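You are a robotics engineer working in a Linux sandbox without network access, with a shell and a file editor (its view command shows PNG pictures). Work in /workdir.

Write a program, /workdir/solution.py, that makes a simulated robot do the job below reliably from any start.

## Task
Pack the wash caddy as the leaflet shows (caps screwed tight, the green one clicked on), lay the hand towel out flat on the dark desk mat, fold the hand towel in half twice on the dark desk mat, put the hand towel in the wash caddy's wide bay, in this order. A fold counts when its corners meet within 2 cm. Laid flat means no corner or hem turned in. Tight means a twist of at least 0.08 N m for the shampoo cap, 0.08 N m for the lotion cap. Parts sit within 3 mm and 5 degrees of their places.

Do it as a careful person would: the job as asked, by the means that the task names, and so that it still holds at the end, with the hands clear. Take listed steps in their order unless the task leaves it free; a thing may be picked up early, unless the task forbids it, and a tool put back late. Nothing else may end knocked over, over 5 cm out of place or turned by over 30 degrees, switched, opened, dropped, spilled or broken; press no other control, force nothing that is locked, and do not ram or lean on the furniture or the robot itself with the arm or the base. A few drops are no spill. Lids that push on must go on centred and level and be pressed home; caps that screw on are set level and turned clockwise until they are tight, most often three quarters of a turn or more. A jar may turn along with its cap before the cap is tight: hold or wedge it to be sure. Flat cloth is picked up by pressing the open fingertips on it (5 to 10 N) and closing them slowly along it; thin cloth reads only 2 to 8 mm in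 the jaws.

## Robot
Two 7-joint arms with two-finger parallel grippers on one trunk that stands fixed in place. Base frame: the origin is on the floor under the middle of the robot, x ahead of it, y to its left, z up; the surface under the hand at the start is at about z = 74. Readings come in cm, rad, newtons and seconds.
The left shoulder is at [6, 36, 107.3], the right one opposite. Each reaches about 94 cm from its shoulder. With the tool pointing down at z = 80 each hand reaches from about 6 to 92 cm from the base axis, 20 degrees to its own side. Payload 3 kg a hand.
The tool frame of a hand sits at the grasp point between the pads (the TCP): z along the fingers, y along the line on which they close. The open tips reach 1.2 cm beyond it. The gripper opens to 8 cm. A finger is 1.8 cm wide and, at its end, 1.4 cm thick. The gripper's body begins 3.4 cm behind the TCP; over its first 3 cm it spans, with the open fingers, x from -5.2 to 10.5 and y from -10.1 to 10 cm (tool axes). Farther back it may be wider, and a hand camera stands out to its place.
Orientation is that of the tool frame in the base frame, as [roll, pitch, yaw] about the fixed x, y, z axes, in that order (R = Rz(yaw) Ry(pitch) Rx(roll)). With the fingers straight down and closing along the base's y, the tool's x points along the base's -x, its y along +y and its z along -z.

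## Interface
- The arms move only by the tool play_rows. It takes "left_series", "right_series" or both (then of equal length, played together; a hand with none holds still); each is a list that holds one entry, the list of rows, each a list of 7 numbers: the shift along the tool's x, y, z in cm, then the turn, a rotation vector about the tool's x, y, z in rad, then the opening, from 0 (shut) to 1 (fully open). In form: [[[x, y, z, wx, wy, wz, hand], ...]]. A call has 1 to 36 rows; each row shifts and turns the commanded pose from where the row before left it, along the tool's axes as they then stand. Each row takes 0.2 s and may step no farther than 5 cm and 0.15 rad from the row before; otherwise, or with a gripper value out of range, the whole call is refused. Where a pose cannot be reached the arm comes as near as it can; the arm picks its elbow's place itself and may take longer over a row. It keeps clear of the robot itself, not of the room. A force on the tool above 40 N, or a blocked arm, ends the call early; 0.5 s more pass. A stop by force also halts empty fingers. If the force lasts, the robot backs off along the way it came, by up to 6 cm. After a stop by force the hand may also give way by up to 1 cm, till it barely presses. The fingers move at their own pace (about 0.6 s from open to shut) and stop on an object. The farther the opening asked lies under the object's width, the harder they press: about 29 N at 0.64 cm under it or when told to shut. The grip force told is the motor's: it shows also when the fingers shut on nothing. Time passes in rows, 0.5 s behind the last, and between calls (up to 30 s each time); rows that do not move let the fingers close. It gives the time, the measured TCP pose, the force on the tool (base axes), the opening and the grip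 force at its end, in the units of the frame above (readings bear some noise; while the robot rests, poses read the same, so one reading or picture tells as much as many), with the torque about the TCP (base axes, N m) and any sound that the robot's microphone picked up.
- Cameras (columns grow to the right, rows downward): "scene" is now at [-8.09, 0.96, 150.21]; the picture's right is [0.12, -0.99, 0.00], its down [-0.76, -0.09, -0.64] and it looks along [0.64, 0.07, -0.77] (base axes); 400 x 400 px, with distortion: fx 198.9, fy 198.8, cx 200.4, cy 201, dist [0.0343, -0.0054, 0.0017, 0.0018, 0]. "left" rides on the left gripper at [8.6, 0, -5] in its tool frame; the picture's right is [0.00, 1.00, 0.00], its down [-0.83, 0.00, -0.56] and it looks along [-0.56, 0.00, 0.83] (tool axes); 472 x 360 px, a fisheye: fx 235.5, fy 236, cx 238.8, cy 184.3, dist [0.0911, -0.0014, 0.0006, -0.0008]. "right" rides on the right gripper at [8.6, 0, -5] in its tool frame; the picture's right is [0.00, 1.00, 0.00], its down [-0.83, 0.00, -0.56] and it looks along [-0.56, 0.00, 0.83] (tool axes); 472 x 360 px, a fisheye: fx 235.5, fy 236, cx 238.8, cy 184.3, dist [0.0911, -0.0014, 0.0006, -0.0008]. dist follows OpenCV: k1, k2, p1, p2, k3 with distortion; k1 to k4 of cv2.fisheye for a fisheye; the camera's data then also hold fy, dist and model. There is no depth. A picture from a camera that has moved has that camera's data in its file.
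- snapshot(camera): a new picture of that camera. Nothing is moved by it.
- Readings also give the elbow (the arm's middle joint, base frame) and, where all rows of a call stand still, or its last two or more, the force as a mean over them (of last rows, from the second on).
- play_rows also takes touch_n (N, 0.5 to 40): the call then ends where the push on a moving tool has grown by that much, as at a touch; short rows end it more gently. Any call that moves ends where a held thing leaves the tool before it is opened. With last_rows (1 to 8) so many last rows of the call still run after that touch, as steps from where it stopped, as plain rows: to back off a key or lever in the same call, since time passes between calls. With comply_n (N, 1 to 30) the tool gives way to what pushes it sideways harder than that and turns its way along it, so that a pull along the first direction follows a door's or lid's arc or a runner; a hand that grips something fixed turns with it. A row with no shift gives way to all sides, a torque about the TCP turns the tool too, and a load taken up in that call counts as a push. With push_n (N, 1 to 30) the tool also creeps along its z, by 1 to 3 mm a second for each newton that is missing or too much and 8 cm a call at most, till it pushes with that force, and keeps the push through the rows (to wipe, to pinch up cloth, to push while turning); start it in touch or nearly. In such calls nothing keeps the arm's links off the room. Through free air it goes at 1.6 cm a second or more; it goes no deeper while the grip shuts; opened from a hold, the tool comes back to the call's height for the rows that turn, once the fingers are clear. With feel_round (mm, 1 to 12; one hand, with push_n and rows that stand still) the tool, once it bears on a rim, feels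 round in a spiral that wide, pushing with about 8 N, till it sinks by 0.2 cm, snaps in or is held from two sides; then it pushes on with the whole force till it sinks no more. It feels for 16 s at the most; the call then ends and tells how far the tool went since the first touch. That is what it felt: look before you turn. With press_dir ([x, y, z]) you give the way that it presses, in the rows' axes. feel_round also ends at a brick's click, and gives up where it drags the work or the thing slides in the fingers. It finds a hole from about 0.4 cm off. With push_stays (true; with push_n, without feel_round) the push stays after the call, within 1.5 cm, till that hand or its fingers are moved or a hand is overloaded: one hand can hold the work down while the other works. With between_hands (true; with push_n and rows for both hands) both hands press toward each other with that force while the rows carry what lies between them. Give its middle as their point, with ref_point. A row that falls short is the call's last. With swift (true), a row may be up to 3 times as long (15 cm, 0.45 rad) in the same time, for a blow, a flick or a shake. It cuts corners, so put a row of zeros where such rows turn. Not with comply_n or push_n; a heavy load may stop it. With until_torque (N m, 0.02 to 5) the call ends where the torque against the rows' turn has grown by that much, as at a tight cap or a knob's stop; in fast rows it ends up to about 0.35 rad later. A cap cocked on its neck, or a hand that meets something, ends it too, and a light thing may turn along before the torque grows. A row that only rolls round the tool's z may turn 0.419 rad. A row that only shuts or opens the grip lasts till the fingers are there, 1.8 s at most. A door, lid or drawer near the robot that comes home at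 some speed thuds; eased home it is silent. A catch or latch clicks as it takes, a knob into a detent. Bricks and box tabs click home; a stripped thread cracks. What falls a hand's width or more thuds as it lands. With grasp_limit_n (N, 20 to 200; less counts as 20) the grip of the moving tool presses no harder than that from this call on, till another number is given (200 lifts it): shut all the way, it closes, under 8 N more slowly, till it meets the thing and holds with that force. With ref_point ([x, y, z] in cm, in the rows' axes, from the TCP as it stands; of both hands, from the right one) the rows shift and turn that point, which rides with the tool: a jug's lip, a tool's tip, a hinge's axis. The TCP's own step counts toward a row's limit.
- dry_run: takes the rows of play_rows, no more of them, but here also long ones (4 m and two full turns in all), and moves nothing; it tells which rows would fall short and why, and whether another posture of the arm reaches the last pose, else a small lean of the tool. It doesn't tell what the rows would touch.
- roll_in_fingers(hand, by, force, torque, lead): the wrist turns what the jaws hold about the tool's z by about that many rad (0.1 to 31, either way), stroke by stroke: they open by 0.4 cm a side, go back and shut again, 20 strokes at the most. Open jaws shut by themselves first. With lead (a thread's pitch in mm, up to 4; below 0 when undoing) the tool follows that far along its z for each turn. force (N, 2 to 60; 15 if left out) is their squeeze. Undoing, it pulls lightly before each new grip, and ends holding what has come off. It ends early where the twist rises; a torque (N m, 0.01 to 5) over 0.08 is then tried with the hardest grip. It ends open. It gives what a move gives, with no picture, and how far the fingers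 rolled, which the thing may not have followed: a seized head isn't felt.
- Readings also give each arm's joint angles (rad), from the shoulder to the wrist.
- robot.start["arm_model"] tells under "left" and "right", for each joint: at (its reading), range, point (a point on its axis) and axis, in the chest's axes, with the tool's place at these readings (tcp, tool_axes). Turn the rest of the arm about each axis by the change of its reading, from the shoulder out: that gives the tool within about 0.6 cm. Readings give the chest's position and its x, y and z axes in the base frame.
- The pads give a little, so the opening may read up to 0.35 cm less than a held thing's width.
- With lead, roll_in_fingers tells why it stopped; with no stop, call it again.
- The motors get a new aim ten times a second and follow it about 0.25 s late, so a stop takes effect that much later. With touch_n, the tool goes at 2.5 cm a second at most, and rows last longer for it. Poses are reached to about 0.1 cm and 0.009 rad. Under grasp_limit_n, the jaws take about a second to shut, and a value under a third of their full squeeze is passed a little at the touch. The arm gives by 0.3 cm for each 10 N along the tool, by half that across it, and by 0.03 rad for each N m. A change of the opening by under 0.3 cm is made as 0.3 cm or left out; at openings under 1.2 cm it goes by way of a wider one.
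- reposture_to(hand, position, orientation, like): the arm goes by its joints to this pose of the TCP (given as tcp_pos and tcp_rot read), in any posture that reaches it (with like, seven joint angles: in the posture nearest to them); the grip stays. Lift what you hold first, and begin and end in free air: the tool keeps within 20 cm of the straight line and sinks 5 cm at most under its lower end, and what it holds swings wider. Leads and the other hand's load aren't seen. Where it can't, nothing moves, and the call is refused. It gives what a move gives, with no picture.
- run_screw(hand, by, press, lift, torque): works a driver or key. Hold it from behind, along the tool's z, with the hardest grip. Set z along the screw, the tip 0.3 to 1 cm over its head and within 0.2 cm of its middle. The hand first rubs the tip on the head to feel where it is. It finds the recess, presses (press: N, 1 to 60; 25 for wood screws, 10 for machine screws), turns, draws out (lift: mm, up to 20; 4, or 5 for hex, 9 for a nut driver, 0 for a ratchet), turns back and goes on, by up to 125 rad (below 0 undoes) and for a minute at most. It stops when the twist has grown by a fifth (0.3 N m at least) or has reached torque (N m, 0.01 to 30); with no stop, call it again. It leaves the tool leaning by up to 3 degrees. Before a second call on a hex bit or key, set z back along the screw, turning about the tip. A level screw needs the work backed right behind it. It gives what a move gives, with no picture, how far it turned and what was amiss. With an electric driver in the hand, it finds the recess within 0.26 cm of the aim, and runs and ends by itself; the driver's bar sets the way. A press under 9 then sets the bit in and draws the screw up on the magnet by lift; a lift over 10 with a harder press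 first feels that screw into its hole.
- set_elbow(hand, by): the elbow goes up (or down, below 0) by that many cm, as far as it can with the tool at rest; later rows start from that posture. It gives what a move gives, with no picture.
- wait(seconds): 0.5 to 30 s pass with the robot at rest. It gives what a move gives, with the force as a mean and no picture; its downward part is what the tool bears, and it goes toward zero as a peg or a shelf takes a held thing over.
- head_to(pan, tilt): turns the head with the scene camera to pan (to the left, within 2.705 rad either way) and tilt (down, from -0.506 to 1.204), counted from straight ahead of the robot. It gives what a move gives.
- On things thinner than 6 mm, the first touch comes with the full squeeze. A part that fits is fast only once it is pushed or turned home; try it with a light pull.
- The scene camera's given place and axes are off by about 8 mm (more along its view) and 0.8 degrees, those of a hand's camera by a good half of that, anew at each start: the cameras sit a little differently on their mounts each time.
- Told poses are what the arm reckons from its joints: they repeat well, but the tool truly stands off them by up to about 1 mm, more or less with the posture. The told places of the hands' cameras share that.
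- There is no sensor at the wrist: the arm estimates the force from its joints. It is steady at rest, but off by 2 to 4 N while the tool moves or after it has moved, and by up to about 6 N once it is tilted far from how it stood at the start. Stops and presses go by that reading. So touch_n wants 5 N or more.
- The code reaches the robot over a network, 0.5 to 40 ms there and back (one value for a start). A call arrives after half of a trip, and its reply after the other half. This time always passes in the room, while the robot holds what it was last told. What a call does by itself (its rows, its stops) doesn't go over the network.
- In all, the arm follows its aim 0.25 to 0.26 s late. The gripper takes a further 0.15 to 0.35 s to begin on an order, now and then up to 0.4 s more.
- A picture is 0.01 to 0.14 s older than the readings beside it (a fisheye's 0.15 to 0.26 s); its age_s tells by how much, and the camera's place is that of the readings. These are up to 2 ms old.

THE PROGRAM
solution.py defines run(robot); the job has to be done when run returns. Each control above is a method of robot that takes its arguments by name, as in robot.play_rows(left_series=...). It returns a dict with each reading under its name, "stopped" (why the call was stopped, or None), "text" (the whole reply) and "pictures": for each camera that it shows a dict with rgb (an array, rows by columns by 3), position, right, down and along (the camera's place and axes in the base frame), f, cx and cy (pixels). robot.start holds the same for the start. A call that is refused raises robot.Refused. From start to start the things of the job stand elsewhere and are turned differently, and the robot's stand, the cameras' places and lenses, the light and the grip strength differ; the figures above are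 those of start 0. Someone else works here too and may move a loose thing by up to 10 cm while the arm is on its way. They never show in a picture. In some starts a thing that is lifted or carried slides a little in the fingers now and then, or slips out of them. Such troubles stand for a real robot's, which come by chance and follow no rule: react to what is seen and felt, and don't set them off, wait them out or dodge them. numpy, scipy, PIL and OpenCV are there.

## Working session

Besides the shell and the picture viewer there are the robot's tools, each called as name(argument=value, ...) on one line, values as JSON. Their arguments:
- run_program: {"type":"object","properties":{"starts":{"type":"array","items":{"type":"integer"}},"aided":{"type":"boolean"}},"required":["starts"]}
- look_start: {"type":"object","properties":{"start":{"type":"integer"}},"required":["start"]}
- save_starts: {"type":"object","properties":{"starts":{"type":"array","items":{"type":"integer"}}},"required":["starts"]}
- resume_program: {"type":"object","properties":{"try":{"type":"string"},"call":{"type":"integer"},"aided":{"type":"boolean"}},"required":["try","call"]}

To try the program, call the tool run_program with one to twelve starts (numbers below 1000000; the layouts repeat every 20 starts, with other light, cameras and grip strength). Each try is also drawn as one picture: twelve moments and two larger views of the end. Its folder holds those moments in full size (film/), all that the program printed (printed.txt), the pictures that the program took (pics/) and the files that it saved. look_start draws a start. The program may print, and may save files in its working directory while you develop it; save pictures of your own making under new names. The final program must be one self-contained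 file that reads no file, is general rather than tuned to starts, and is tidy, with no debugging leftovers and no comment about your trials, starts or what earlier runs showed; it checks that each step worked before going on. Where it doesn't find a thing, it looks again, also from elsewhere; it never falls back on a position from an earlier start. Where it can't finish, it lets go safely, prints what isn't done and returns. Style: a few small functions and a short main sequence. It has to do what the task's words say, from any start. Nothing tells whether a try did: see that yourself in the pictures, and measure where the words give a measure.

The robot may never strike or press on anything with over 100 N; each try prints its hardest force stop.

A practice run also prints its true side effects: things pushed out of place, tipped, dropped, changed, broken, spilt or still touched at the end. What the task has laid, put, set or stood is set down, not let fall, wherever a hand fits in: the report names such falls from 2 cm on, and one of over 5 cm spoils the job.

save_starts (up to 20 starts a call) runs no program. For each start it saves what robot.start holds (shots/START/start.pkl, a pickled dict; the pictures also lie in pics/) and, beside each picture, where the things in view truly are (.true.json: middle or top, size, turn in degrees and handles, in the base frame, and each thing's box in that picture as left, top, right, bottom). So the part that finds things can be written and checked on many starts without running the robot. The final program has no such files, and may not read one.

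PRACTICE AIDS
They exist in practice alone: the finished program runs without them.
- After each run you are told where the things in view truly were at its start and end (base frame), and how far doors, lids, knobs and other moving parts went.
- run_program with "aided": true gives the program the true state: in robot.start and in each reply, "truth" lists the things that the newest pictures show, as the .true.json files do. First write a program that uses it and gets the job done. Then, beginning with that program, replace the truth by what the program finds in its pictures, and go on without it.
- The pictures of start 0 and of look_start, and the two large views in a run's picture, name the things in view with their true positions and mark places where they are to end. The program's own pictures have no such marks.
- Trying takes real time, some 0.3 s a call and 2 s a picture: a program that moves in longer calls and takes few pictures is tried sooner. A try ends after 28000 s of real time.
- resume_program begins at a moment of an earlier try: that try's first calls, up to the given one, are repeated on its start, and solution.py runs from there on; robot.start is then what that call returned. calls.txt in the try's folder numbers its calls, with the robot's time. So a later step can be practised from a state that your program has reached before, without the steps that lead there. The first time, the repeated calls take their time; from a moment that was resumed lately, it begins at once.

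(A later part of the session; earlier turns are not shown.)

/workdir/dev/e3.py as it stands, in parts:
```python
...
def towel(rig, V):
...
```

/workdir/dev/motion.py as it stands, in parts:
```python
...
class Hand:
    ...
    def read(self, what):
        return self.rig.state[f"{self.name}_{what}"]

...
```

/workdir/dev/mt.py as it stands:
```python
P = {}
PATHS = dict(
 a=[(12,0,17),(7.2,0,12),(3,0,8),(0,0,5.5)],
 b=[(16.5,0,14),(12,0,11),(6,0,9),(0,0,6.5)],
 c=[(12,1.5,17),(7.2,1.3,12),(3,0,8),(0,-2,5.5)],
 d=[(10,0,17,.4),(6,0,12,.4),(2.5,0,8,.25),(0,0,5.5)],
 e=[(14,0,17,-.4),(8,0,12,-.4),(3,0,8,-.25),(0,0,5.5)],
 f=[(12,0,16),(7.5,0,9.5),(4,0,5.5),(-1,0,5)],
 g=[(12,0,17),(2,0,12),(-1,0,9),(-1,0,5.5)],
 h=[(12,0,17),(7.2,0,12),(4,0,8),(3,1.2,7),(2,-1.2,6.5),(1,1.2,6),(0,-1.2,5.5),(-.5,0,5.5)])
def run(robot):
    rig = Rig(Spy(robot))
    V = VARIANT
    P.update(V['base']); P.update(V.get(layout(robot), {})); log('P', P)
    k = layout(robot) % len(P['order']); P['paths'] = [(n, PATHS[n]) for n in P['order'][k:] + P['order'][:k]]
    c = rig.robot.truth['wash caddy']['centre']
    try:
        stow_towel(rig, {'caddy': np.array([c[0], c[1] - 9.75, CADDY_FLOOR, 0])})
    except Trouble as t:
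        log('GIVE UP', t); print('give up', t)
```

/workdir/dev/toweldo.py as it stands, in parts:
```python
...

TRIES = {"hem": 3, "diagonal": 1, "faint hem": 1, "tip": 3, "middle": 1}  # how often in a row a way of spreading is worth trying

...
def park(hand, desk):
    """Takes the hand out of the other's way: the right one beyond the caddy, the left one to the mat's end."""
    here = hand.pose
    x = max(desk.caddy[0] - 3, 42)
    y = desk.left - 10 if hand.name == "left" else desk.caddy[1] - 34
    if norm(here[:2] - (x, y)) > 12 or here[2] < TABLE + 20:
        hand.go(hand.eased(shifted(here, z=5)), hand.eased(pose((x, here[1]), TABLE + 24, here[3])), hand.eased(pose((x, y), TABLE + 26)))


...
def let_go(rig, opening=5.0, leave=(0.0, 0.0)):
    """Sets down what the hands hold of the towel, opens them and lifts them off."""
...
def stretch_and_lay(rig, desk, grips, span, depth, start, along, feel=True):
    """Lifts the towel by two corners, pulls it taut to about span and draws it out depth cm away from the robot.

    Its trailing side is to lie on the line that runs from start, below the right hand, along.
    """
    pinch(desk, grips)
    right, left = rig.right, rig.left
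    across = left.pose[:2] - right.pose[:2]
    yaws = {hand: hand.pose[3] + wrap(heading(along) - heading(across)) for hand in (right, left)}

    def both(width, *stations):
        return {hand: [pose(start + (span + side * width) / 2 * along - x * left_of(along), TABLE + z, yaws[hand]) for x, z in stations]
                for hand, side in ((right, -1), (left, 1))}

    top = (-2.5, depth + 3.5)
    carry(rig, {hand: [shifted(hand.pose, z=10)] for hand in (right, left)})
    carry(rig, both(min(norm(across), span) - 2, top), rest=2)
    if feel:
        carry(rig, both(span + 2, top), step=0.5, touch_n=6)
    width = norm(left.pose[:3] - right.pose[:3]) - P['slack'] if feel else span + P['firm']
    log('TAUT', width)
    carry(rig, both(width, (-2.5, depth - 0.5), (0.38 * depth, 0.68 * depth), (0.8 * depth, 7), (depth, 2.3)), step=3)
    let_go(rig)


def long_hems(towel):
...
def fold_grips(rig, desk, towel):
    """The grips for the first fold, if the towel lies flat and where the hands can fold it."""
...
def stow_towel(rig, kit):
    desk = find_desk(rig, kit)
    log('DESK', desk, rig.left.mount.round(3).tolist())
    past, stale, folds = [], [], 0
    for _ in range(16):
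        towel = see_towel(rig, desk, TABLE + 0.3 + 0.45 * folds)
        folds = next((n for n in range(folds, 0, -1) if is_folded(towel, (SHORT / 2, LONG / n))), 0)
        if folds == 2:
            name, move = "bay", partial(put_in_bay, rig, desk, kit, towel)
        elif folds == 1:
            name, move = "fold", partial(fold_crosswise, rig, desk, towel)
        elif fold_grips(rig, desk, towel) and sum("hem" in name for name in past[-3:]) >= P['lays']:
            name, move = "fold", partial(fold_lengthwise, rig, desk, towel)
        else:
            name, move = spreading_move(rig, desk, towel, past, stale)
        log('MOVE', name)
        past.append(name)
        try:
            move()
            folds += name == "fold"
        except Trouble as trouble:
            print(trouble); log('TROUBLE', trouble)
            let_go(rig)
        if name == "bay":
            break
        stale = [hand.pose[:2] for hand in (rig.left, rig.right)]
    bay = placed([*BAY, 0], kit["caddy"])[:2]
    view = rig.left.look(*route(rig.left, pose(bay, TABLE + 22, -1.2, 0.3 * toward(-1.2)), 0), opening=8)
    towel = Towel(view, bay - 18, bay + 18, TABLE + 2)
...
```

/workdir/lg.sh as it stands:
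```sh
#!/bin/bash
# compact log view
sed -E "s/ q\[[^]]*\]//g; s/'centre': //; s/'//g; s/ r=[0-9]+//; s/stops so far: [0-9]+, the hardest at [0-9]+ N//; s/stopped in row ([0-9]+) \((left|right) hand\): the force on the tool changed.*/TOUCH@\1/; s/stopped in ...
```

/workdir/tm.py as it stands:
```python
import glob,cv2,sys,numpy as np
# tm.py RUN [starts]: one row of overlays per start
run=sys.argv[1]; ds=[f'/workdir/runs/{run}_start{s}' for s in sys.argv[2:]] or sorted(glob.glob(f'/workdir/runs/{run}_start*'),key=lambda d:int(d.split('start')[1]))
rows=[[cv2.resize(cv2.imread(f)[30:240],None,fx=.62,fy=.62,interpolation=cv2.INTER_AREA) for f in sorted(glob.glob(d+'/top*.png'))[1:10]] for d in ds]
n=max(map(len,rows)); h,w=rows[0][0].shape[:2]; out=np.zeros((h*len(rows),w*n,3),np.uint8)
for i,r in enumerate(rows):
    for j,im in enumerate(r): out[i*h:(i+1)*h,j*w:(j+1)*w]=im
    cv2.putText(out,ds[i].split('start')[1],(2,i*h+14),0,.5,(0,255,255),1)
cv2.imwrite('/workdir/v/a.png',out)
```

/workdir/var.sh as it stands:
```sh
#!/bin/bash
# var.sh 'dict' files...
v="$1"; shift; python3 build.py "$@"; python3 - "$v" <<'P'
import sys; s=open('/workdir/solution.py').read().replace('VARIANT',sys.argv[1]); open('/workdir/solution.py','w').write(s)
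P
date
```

```bash
cd /workdir
python3 xl.py 024 -v | head -12 | sed -E 's/ [acdefgh][0-9.]+(\([^)]*\)){3}//g'; python3 ph.py 024 3 | cut -c1-260; ./lg.sh runs/024_start18/log.txt | grep -A40 "MOVE bay" | grep -E "^ #" | grep -v snap | awk '{print $NF}' | tr '\n' ' '; ./lg.sh runs/024_start6/log.txt | grep -B3 TROUBLE | cut -c1-250; grep -h "snap left" -A1 runs/024_start8/log.txt | grep -E "^X" | cut -c1-60;  python3 tm.py 024 0 1 9 13
```

```text
0 lat3=0 d3=2.5 pre (-0.1, 0.1)(-1.2,-0.7)(-0.9, 0.0) b1.9( 0.2, 1.2)(-0.0, 1.1)( 0.8, 1.9)
1 lat3=2 d3=2.5 pre ( 0.5,-0.2)(-0.7,-1.2)(-0.0, 0.1) b2.3(-0.1, 0.3)( 0.1, 0.1)( 0.4, 0.9)
2 lat3=3.5 d3=2.5 pre (-0.3,-0.2)(-0.5,-0.1)(-1.1,-0.0) b1.1( 0.9, 0.1)( 1.2, 1.0)( 1.5, 1.0)
3 lat3=0 d3=2.5 pre (-0.8,-0.6)(-0.8,-0.4)(-2.1,-0.7) b1.9(-0.5,-0.1)(-0.3, 0.3)( 0.2, 0.2)
4 lat3=2 d3=2.5 pre (-0.3,-0.1)(-0.2,-0.3)(-1.5,-0.2) b1.1( 0.3, 0.1)( 0.9, 0.8)( 1.1, 0.6)
6 lat3=3.5 d3=2.5 pre (-0.6,-0.4)(-1.0,-0.8)(-2.1,-1.0) b1.5( 0.6, 0.7)( 0.2, 0.3)( 0.8, 0.5)
7 lat3=0 d3=2.5 pre (-0.6,-0.4)(-0.4,-0.6)(-1.0,-0.3) b2.1(-0.0,-0.5)(-0.7,-0.9)(-0.5,-1.2)
8 lat3=2 d3=2.5 pre (-0.4,-0.3)(-0.6,-0.7)(-1.0,-0.6) b0.8( 0.1, 0.1)( 0.5, 0.3)( 0.4, 0.0)
9 lat3=0 d3=2.5 pre (-1.8,-0.2)(-0.6, 0.8)(-1.2, 0.1) b3.9(-0.9, 0.0)(-2.6,-0.3)(-2.7,-0.4)
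13 lat3=2 d3=2.5 pre (-0.4,-0.2)(-0.4,-0.6)(-0.8,-0.2) b1.4( 0.4,-0.2)( 0.6, 0.1)( 0.6, 1.0)
18 lat3=3.5 d3=2.5 pre (-0.4,-0.6)(-0.6,-0.4)(-1.2,-0.5) b7.4( 1.4, 7.4)( 1.0, 7.8)( 1.3, 7.6)
19 lat3=3.5 d3=2.5 pre (-0.2,-0.5)( 0.0,-0.8)(-0.3,-0.5) b2.1(-0.5, 1.3)(-0.7, 1.5)(-0.7, 2.3)
0 [1.82] pre(7.5,-9.9,-3.3)(7.4,-9.8,-2.8)(6.3,-10.6,-2.6)(6.6,-9.9,-1.4) G3(8.0,-10.2,-3.3)(7.9,-10.2,-2.7)(6.8,-11.0,-2.6)(7.1,-9.9,-1.5) H3(6.4,-0.5,-14.6)(7.0,-1.7,-12.9)(7.0,-2.3,-11.7)(8.1,-3.7,-8.9) REL3(7.3,-11.6,-2.6)(8.4,-10.9,-1.9)(6.9,-10.7,-1.5)(8
1 [1.67] pre(4.9,-9.7,-3.4)(5.4,-10.0,-2.6)(4.2,-10.9,-1.5)(4.9,-9.6,-1.1) G3(5.9,-9.3,-3.4)(6.4,-9.6,-2.7)(5.2,-10.4,-1.5)(6.0,-9.1,-1.2) H3(7.1,-0.1,-11.8)(7.4,-1.7,-11.2)(6.8,-2.5,-10.8)(7.8,-3.5,-7.8) REL3(7.6,-8.6,-2.8)(7.6,-9.1,-1.4)(6.2,-10.0,-1.0)(7.6,
2 [1.77] pre(3.8,-9.9,-3.6)(3.5,-10.1,-3.0)(3.3,-10.1,-2.4)(2.7,-10.0,-1.6) G3(4.6,-8.8,-3.6)(4.5,-9.0,-3.0)(4.2,-8.9,-2.4)(3.9,-8.8,-1.6) H3(4.5,1.4,-12.5)(4.2,0.7,-12.0)(4.2,-0.4,-11.0)(4.5,-1.7,-10.0) REL3(5.4,-9.1,-2.8)(6.0,-9.2,-2.2)(6.1,-8.2,-1.5)(5.8,-8
3 [1.81] pre(7.4,-9.4,-3.0)(6.6,-10.0,-2.6)(6.6,-9.8,-2.0)(5.3,-10.1,-0.7) G3(7.3,-9.5,-3.0)(6.5,-10.0,-2.6)(6.5,-9.8,-2.0)(5.2,-10.2,-0.6) H3(7.3,-2.5,-12.2)(6.4,-2.5,-12.0)(7.0,-2.9,-10.2)(6.1,-4.8,-9.3) REL3(9.1,-7.3,-2.6)(7.8,-9.0,-2.5)(7.5,-9.0,-1.8)(6.9,
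4 [1.63] pre(4.7,-10.1,-3.5)(4.4,-10.2,-2.9)(4.5,-10.4,-2.4)(3.2,-10.3,-1.0) G3(5.2,-10.3,-3.5)(4.9,-10.4,-2.9)(5.0,-10.6,-2.4)(3.8,-10.4,-1.0) H3(4.7,3.7,-13.1)(5.3,2.3,-12.2)(6.0,1.0,-11.2)(5.0,-0.8,-11.0) REL3(5.3,-5.3,-2.8)(5.6,-9.7,-3.0)(6.4,-8.6,-2.6)(5.
6 [1.51] pre(4.3,-9.0,-3.0)(3.7,-9.5,-2.6)(3.4,-9.9,-2.1)(2.2,-10.0,-0.7) G3(5.0,-9.1,-3.1)(4.5,-9.6,-2.5)(4.2,-10.0,-2.0)(3.3,-10.0,-0.7) H3(5.4,-0.4,-12.0)(4.5,-1.7,-11.2)(5.1,-2.6,-10.3)(4.0,-3.4,-10.1)
7 [1.83] pre(6.9,-9.7,-3.3)(6.3,-10.1,-2.8)(6.6,-10.3,-2.2)(5.9,-10.0,-0.8) G3(6.9,-9.9,-3.3)(6.4,-10.2,-2.8)(6.6,-10.4,-2.2)(6.0,-10.1,-0.9) H3(6.2,-1.2,-13.1)(5.7,-1.6,-12.9)(6.4,-2.2,-11.8)(6.0,-3.5,-10.5) REL3(6.9,-5.1,-3.6)(5.5,-6.1,-3.6)(5.3,-8.1,-0.8)(4
8 [1.91] pre(5.2,-9.4,-3.3)(4.8,-9.7,-2.8)(4.6,-10.1,-2.2)(4.2,-10.0,-0.9) G3(5.2,-10.0,-3.2)(5.0,-10.3,-2.7)(4.8,-10.6,-2.2)(4.4,-10.3,-0.9) H3(6.1,-0.7,-12.2)(6.0,-1.5,-11.5)(6.6,-2.3,-10.6)(6.1,-3.7,-9.8) REL3(7.7,-7.0,-1.7)(6.2,-9.9,-2.7)(6.0,-9.9,-2.0)(5.
9 [1.84] pre(7.1,-10.2,-2.6)(5.3,-10.4,-2.9)(6.5,-9.4,-2.3)(5.9,-10.1,-1.1) G3(6.9,-10.9,-2.6)(5.1,-11.1,-2.9)(6.4,-10.0,-2.3)(5.7,-10.6,-1.1) H3(6.9,-2.8,-13.9)(5.8,-1.7,-13.0)(5.7,-3.1,-11.1)(5.0,-4.4,-11.1) REL3(6.7,-12.0,-2.9)(4.0,-12.6,-2.7)(5.1,-10.5,-2.
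13 [1.55] pre(5.0,-10.0,-3.3)(4.6,-10.2,-2.8)(4.5,-10.6,-2.2)(4.2,-10.1,-0.8) G3(5.3,-10.4,-3.3)(4.9,-10.7,-2.8)(4.9,-11.0,-2.2)(4.6,-10.3,-0.7) H3(5.9,-0.1,-13.3)(5.5,-0.8,-12.8)(6.4,-1.7,-11.8)(5.7,-3.1,-10.4) REL3(6.6,-10.0,-2.7)(6.0,-10.9,-2.1)(7.0,-10.4,-
18 [1.39] pre(3.6,-9.7,-3.3)(3.2,-10.3,-2.8)(3.0,-10.1,-2.2)(2.4,-10.2,-1.1) G3(4.1,-10.0,-3.3)(3.8,-10.6,-2.8)(3.6,-10.1,-2.2)(3.1,-10.2,-1.1) H3(6.7,-0.9,-12.4)(5.7,-1.1,-11.7)(5.6,-1.9,-9.9)(5.1,-2.7,-9.5) REL3(4.8,-16.1,-2.4)(5.8,-9.3,-1.8)(5.2,-8.7,-1.5)(
19 [1.72] pre(3.4,-10.1,-3.3)(3.1,-10.5,-2.7)(3.4,-10.9,-2.2)(3.0,-10.5,-0.9) G3(4.3,-10.2,-3.3)(4.1,-10.6,-2.7)(4.5,-10.9,-2.2)(4.1,-10.4,-0.9) H3(7.5,-3.5,-11.5)(5.9,-2.6,-11.2)(6.8,-4.1,-9.7)(5.9,-5.4,-8.2) REL3(8.0,-9.8,-2.7)(6.6,-10.0,-1.9)(6.5,-9.8,-1.2)
g7.97 TOUCH@9 g7.96 g1.44 g1.39 g1.39 g1.3 g1.3 TOUCH@6 g1.28 g1.3 g1.28 g1.24 TOUCH@5 g1.24 g1.24 g1.24 g1.22 TOUCH@6 g1.22 g1.22 g1.22 g1.22 TOUCH@4 g1.22 g1.22 g1.22 Xb [[43.98,-25.58,78.11,-1.57,-0.0,0.0]] [[34.7,-30.8,76.1],[34.7,-30.3,77.3],[35.2,-31.6,75.0],[35.5,-31.6,76.0]]
 #143 t=337.2 l:p[37.05,-25.36,97.48] F[-0.6,-0.2,-2.3] g1.45
 #144 t=338.4 l:p[32.95,-26.62,97.98] F[-0.1,-0.8,-2.4] g1.45 left hand out of reach,approached as far as the arm can: row 3 (row 3: the arm would meet the other arm; short by 1.0 cm and 0.0 rad)
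TROUBLE a pose was out of reach
Xa [[54.01, -13.89, 77.53, -1.57, -0.0, 0.0]] [[44.6, -20.5,
Xb [[54.03, -13.85, 77.39, -1.57, -0.0, -0.0]] [[44.5, -20.4
Xc [[54.08, -12.0, 77.46, -1.57, -0.0, 0.0]] [[45.5, -19.6, 
Xd [[54.1, -13.84, 77.49, -1.57, -0.01, -0.0]] [[44.9, -20.3
Xe [[54.13, -13.83, 77.72, -1.57, 0.0, 0.0]] [[44.4, -20.4, 
Xf [[55.13, -13.88, 77.55, -1.57, -0.0, -0.0]] [[45.9, -20.3
Xg [[54.96, -13.87, 77.54, -1.57, 0.0, 0.0]] [[45.6, -20.0, 
Xh [[54.54, -14.03, 77.57, -1.57, 0.0, -0.0]] [[44.6, -20.0,
```

View /workdir/v/a.png

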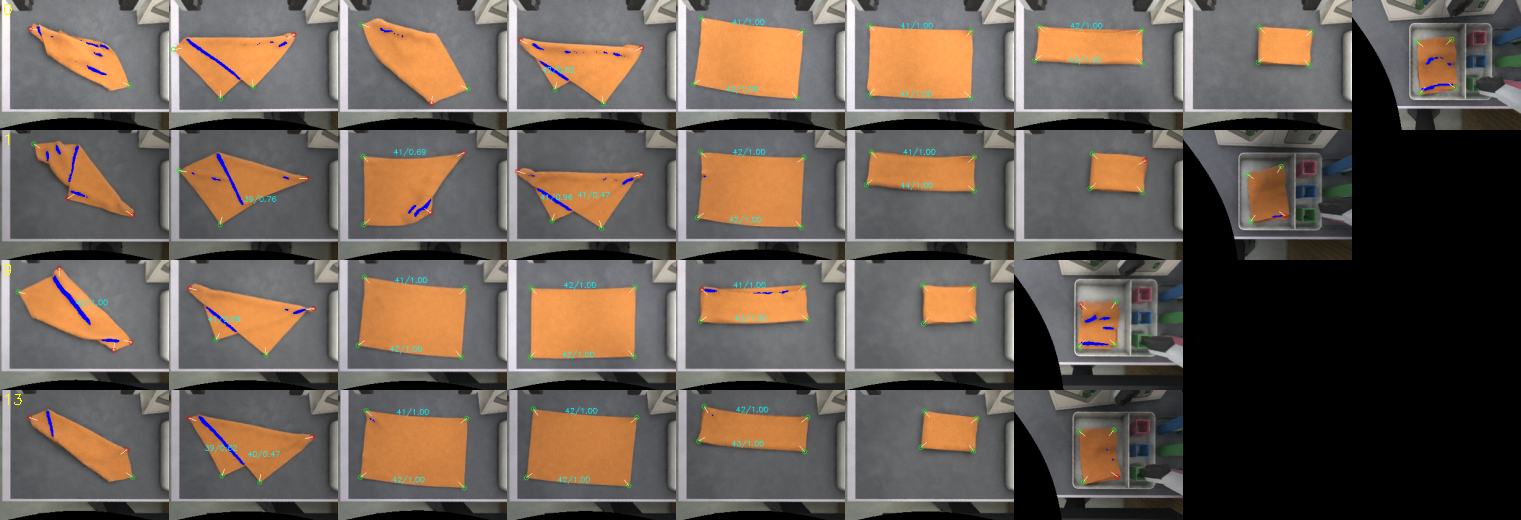

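```bash
cd /workdir && python3 - <<'E'
s=open('/workdir/dev/toweldo.py').read()
def sub(a,b):
    global s
    assert s.count(a)==1,(s.count(a),a)
    s=s.replace(a,b)
sub("desk.caddy[1] - 34","desk.caddy[1] - 44")
sub('"hem": 3','"hem": 4')
sub("past, stale, folds = [], [], 0","past, stale, folds, smooth = [], [], 0, False")
sub("""elif fold_grips(rig, desk, towel) and sum("hem" in name for name in past[-3:]) >= P['lays']:""","elif smooth and fold_grips(rig, desk, towel):")
sub("""            folds += name == "fold"
""","""            folds, smooth = folds + (name == "fold"), name == "hem" and towel.spread > 0.93
""")
sub("""            let_go(rig)
        if name""","""            let_go(rig)
            smooth = False
        if name""")
open('/workdir/dev/toweldo.py','w').write(s)
s=open('/workdir/dev/mt.py').read()
a=s.index('PATHS = '); b=s.index('def run')
s=s[:a]+'''PATHS = dict(
 b=[(16.5,0,14),(12,0,11),(6,0,9),(0,0,6.5)],
 i=[(19,0,14),(12,0,11),(6,0,9),(0,0,6.5)],
 j=[(19,0,15),(12,0,13),(6,0,11),(1,0,8),(0,0,6.5)],
 k=[(19,0,12.5),(13,0,10.5),(9,0,8),(0,0,7)],
 l=[(19,0,14),(12,0,11),(6,0,8),(2,0,5.5),(-1,0,5)])
'''+s[b:]
open('/workdir/dev/mt.py','w').write(s)
E
./var.sh "{'base':dict(aside=.2,slack=.4,firm=1.7,lean1=0,spread=0,shift1=.8,short1=3.45,twist1=0,z1=3.0,open1=5,in2=9.3,short2=3.4,lat2=0.7,z2=5,lean2=.55,o3=8,d3=2.5,lat3=2,order='ijklb'), **{k:dict(lat3=1.2) for k in (1,4,13)}, **{k:dict(lat3=2.7) for k in (0,7,8)}}" base dbg kitsee kitdo towelsee toweldo mt; for s in 6 9; do python3 fake.py 023 $s 2>&1 | tail -5; done
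for r in 022 023 024; do for d in runs/${r}_start*; do s=${d#*start}; echo "$r $s $(grep FOLDED $d/log.txt | cut -d' ' -f2,3,5 | head -2 | tr '\n' ' ') $(python3 st.py $r | grep "^$s " | sed -E 's/.*F1/F1/; s/\| F3.*//; s/,[0-9.]+\) L/) L/; s/,[0-9.]+\) \|/)/')"; done; done | grep F2
```

```text
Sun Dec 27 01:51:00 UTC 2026
6 tip diagonal hem hem fold fold bay
9 tip diagonal hem hem fold fold bay
022 0 [14.43, 43.02] 0.0 [14.93, 21.73] 0.0  F1 R(-1.0,-0.6) L(-1.2,-1.1) F2 C(-0.2,-0.6)B(-2.3,-1.4)A(0.2,-0.2) z1.4 M2.8 
022 13 [14.89, 43.0] 3.92 [15.41, 21.28] 0.0  F1 R(-1.4,0.8) L(-0.9,-1.7) F2 C(-1.2,0.8)B(-0.9,0.5)A(-0.3,0.3) z1.4 M1.4 
022 18 [14.45, 42.85] 0.0 [14.88, 20.88] 0.0  F1 R(-0.7,-0.1) L(-0.8,-1.7) F2 C(-0.6,0.0)B(-0.9,0.2)A(-0.4,0.1) z2.2 M0.9 
022 19 [14.48, 42.4] 0.92 [15.22, 20.93] 0.0  F1 R(-1.4,0.2) L(-0.3,-2.0) F2 C(-0.3,0.1)B(-0.1,1.3)A(-0.0,0.9) z2.2 M1.3
022 2 [14.44, 42.78] 0.0 [14.52, 21.02] 0.0  F1 R(-0.6,0.3) L(-1.0,-1.5) F2 C(-0.5,0.3)B(-1.0,0.4)A(-0.4,0.1) z2.1 M1.1 
022 4 [14.51, 43.03] 0.0 [14.45, 21.26] 0.0  F1 R(-0.6,-0.7) L(-0.2,-0.7) F2 C(-0.5,-0.8)B(-0.1,-0.5)A(-0.2,-0.3) z2.2 M0.9 
022 6 [14.23, 42.91] 0.0 [14.52, 21.88] 0.0  F1 R(-0.3,-1.0) L(-0.3,-1.1) F2 C(-0.1,-0.8)B(-0.7,-1.3)A(-0.1,-0.2) z2.5 M1.5 
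022 8 [14.76, 43.24] 0.0 [14.42, 21.51] 2.28  F1 R(-0.9,-0.9) L(0.1,-1.1) F2 C(-0.7,-0.9)B(-0.7,-0.7)A(-1.9,0.1) z1.9 M1.9 
023 0 [14.6, 43.19] 0.0 [14.33, 20.8] 0.0  F1 R(-0.6,-0.7) L(0.8,-1.4) F2 C(-0.5,-0.8)B(-0.2,-0.2)A(-1.4,-0.3) z2.4 M1.4 
023 1 [15.29, 42.98] 0.0 [14.38, 21.65] 0.0  F1 R(-0.4,-0.8) L(2.0,-1.8) F2 C(-0.4,-0.8)B(-0.0,-0.5)A(-1.9,-0.3) z2.7 M1.9 
023 13 [15.08, 43.07] 0.0 [14.57, 21.31] 0.0  F1 R(-0.7,-0.9) L(0.5,-1.0) F2 C(-0.6,-0.8)B(-0.6,-0.7)A(-1.3,-0.1) z2.4 M1.3 
023 18 [14.38, 43.15] 0.0 [14.65, 21.03] 0.0  F1 R(-1.0,-0.7) L(0.2,-1.4) F2 C(-0.1,-0.8)B(-0.6,-0.8)A(-1.2,-0.3) z2.4 M1.2 
023 19 [14.49, 43.01] 0.0 [14.29, 22.0] 0.0  F1 R(-0.1,-0.4) L(0.4,-0.7) F2 C(-0.1,-0.4)B(0.1,-1.0)A(-0.2,-0.5) z2.5 M1.0 
023 2 [14.97, 43.05] 0.0 [14.6, 20.8] 0.0  F1 R(-0.7,-1.1) L(0.4,-1.8) F2 C(-0.5,-1.1)B(-0.5,-0.5)A(-1.6,-0.7) z2.6 M1.7 
023 3 [14.85, 43.18] 0.0 [14.2, 21.6] 0.0  F1 R(-0.7,-0.8) L(1.4,-1.6) F2 C(-0.6,-0.8)B(-0.6,-1.2)A(-2.3,-1.0) z2.4 M2.5 
023 4 [14.96, 43.24] 0.0 [14.47, 21.25] 0.0  F1 R(-0.3,-0.4) L(0.9,-1.5) F2 C(-0.3,-0.4)B(0.1,-0.2)A(-1.1,-0.2) z2.4 M1.2 
023 6 [15.02, 43.25] 0.0 [14.51, 21.34] 0.0  F1 R(-0.5,-0.7) L(1.3,-1.4) F2 C(-0.5,-0.7)B(-0.3,-0.9)A(-1.6,-0.7) z2.3 M1.7 | F2 C(-1.4,0.1)B(-4.6,-1.3)A(-10.7,-1.7) z0.3 M10.8
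023 7 [14.76, 43.02] 0.0 [14.41, 21.41] 0.0  F1 R(-0.5,-0.7) L(0.7,-1.1) F2 C(-0.4,-0.6)B(-0.9,-1.1)A(-1.9,-0.9) z2.3 M2.1 
023 8 [15.23, 44.01] 0.0 [14.76, 21.82] 0.0  F1 R(-0.5,-0.7) L(1.3,-1.8) F2 C(-0.2,-0.8)B(-0.1,-0.6)A(-1.4,-0.6) z2.3 M1.6 
023 9 [14.69, 43.23] 0.0 [14.47, 20.91] 0.0  F1 R(-0.7,-0.3) L(0.7,-1.2) F2 C(-0.6,-0.4)B(-0.8,-0.4)A(-1.8,-0.3) z2.3 M1.8 
024 0 [14.2, 42.65] 0.0 [14.31, 21.1] 0.0  F1 R(-0.2,-0.0) L(-0.1,-1.3) F2 C(-0.1,0.1)B(-1.2,-0.7)A(-0.9,0.1) z1.9 M1.3 
024 1 [14.48, 43.1] 0.0 [14.82, 21.74] 0.0  F1 R(-0.2,-0.2) L(-0.4,-1.0) F2 C(0.5,-0.3)B(-0.7,-1.1)A(-0.0,0.1) z2.3 M1.5 
024 13 [14.57, 43.07] 0.24 [14.58, 21.36] 0.0  F1 R(-0.6,-0.3) L(0.4,-1.1) F2 C(-0.4,-0.2)B(-0.4,-0.6)A(-0.8,-0.2) z2.5 M0.8 
024 18 [14.2, 43.16] 0.0 [14.63, 20.92] 0.0  F1 R(-0.4,-0.6) L(0.3,-1.4) F2 C(-0.4,-0.6)B(-0.6,-0.4)A(-1.2,-0.5) z2.2 M1.3 
024 19 [14.4, 43.14] 0.0 [14.34, 21.8] 0.0  F1 R(-0.2,-0.5) L(0.2,-1.3) F2 C(-0.2,-0.5)B(0.1,-0.8)A(-0.3,-0.5) z2.4 M0.8 
024 2 [14.44, 43.0] 0.0 [14.81, 20.99] 0.0  F1 R(-0.6,-0.1) L(0.6,-1.1) F2 C(-0.3,-0.2)B(-0.5,-0.1)A(-1.1,-0.0) z2.0 M1.1 
024 3 [14.82, 43.18] 0.0 [14.7, 21.14] 0.0  F1 R(-0.6,-0.5) L(1.0,-1.6) F2 C(-0.8,-0.6)B(-0.8,-0.4)A(-2.1,-0.6) z2.3 M2.2 
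024 4 [15.0, 43.58] 0.0 [14.77, 21.4] 0.0  F1 R(-0.5,-0.1) L(0.9,-1.3) F2 C(-0.3,-0.1)B(-0.2,-0.3)A(-1.5,-0.2) z2.5 M1.5 
024 6 [14.84, 43.39] 0.0 [14.58, 21.27] 0.0  F1 R(-1.0,-0.4) L(0.6,-1.4) F2 C(-0.6,-0.4)B(-1.0,-0.8)A(-2.2,-0.9) z2.3 M2.4
024 7 [14.6, 43.17] 0.0 [14.63, 21.43] 0.0  F1 R(-0.5,-0.4) L(0.2,-1.2) F2 C(-0.6,-0.4)B(-0.4,-0.6)A(-1.0,-0.4) z2.5 M1.0 
024 8 [14.37, 43.17] 0.0 [14.4, 21.33] 0.0  F1 R(-0.4,-0.3) L(0.6,-1.0) F2 C(-0.4,-0.3)B(-0.6,-0.7)A(-1.0,-0.6) z2.4 M1.2 
024 9 [14.87, 43.33] 1.8 [15.0, 21.0] 0.0  F1 R(-1.6,-0.1) L(-0.1,-1.9) F2 C(-1.8,-0.2)B(-0.6,0.8)A(-1.2,0.1) z1.8 M1.8 
```

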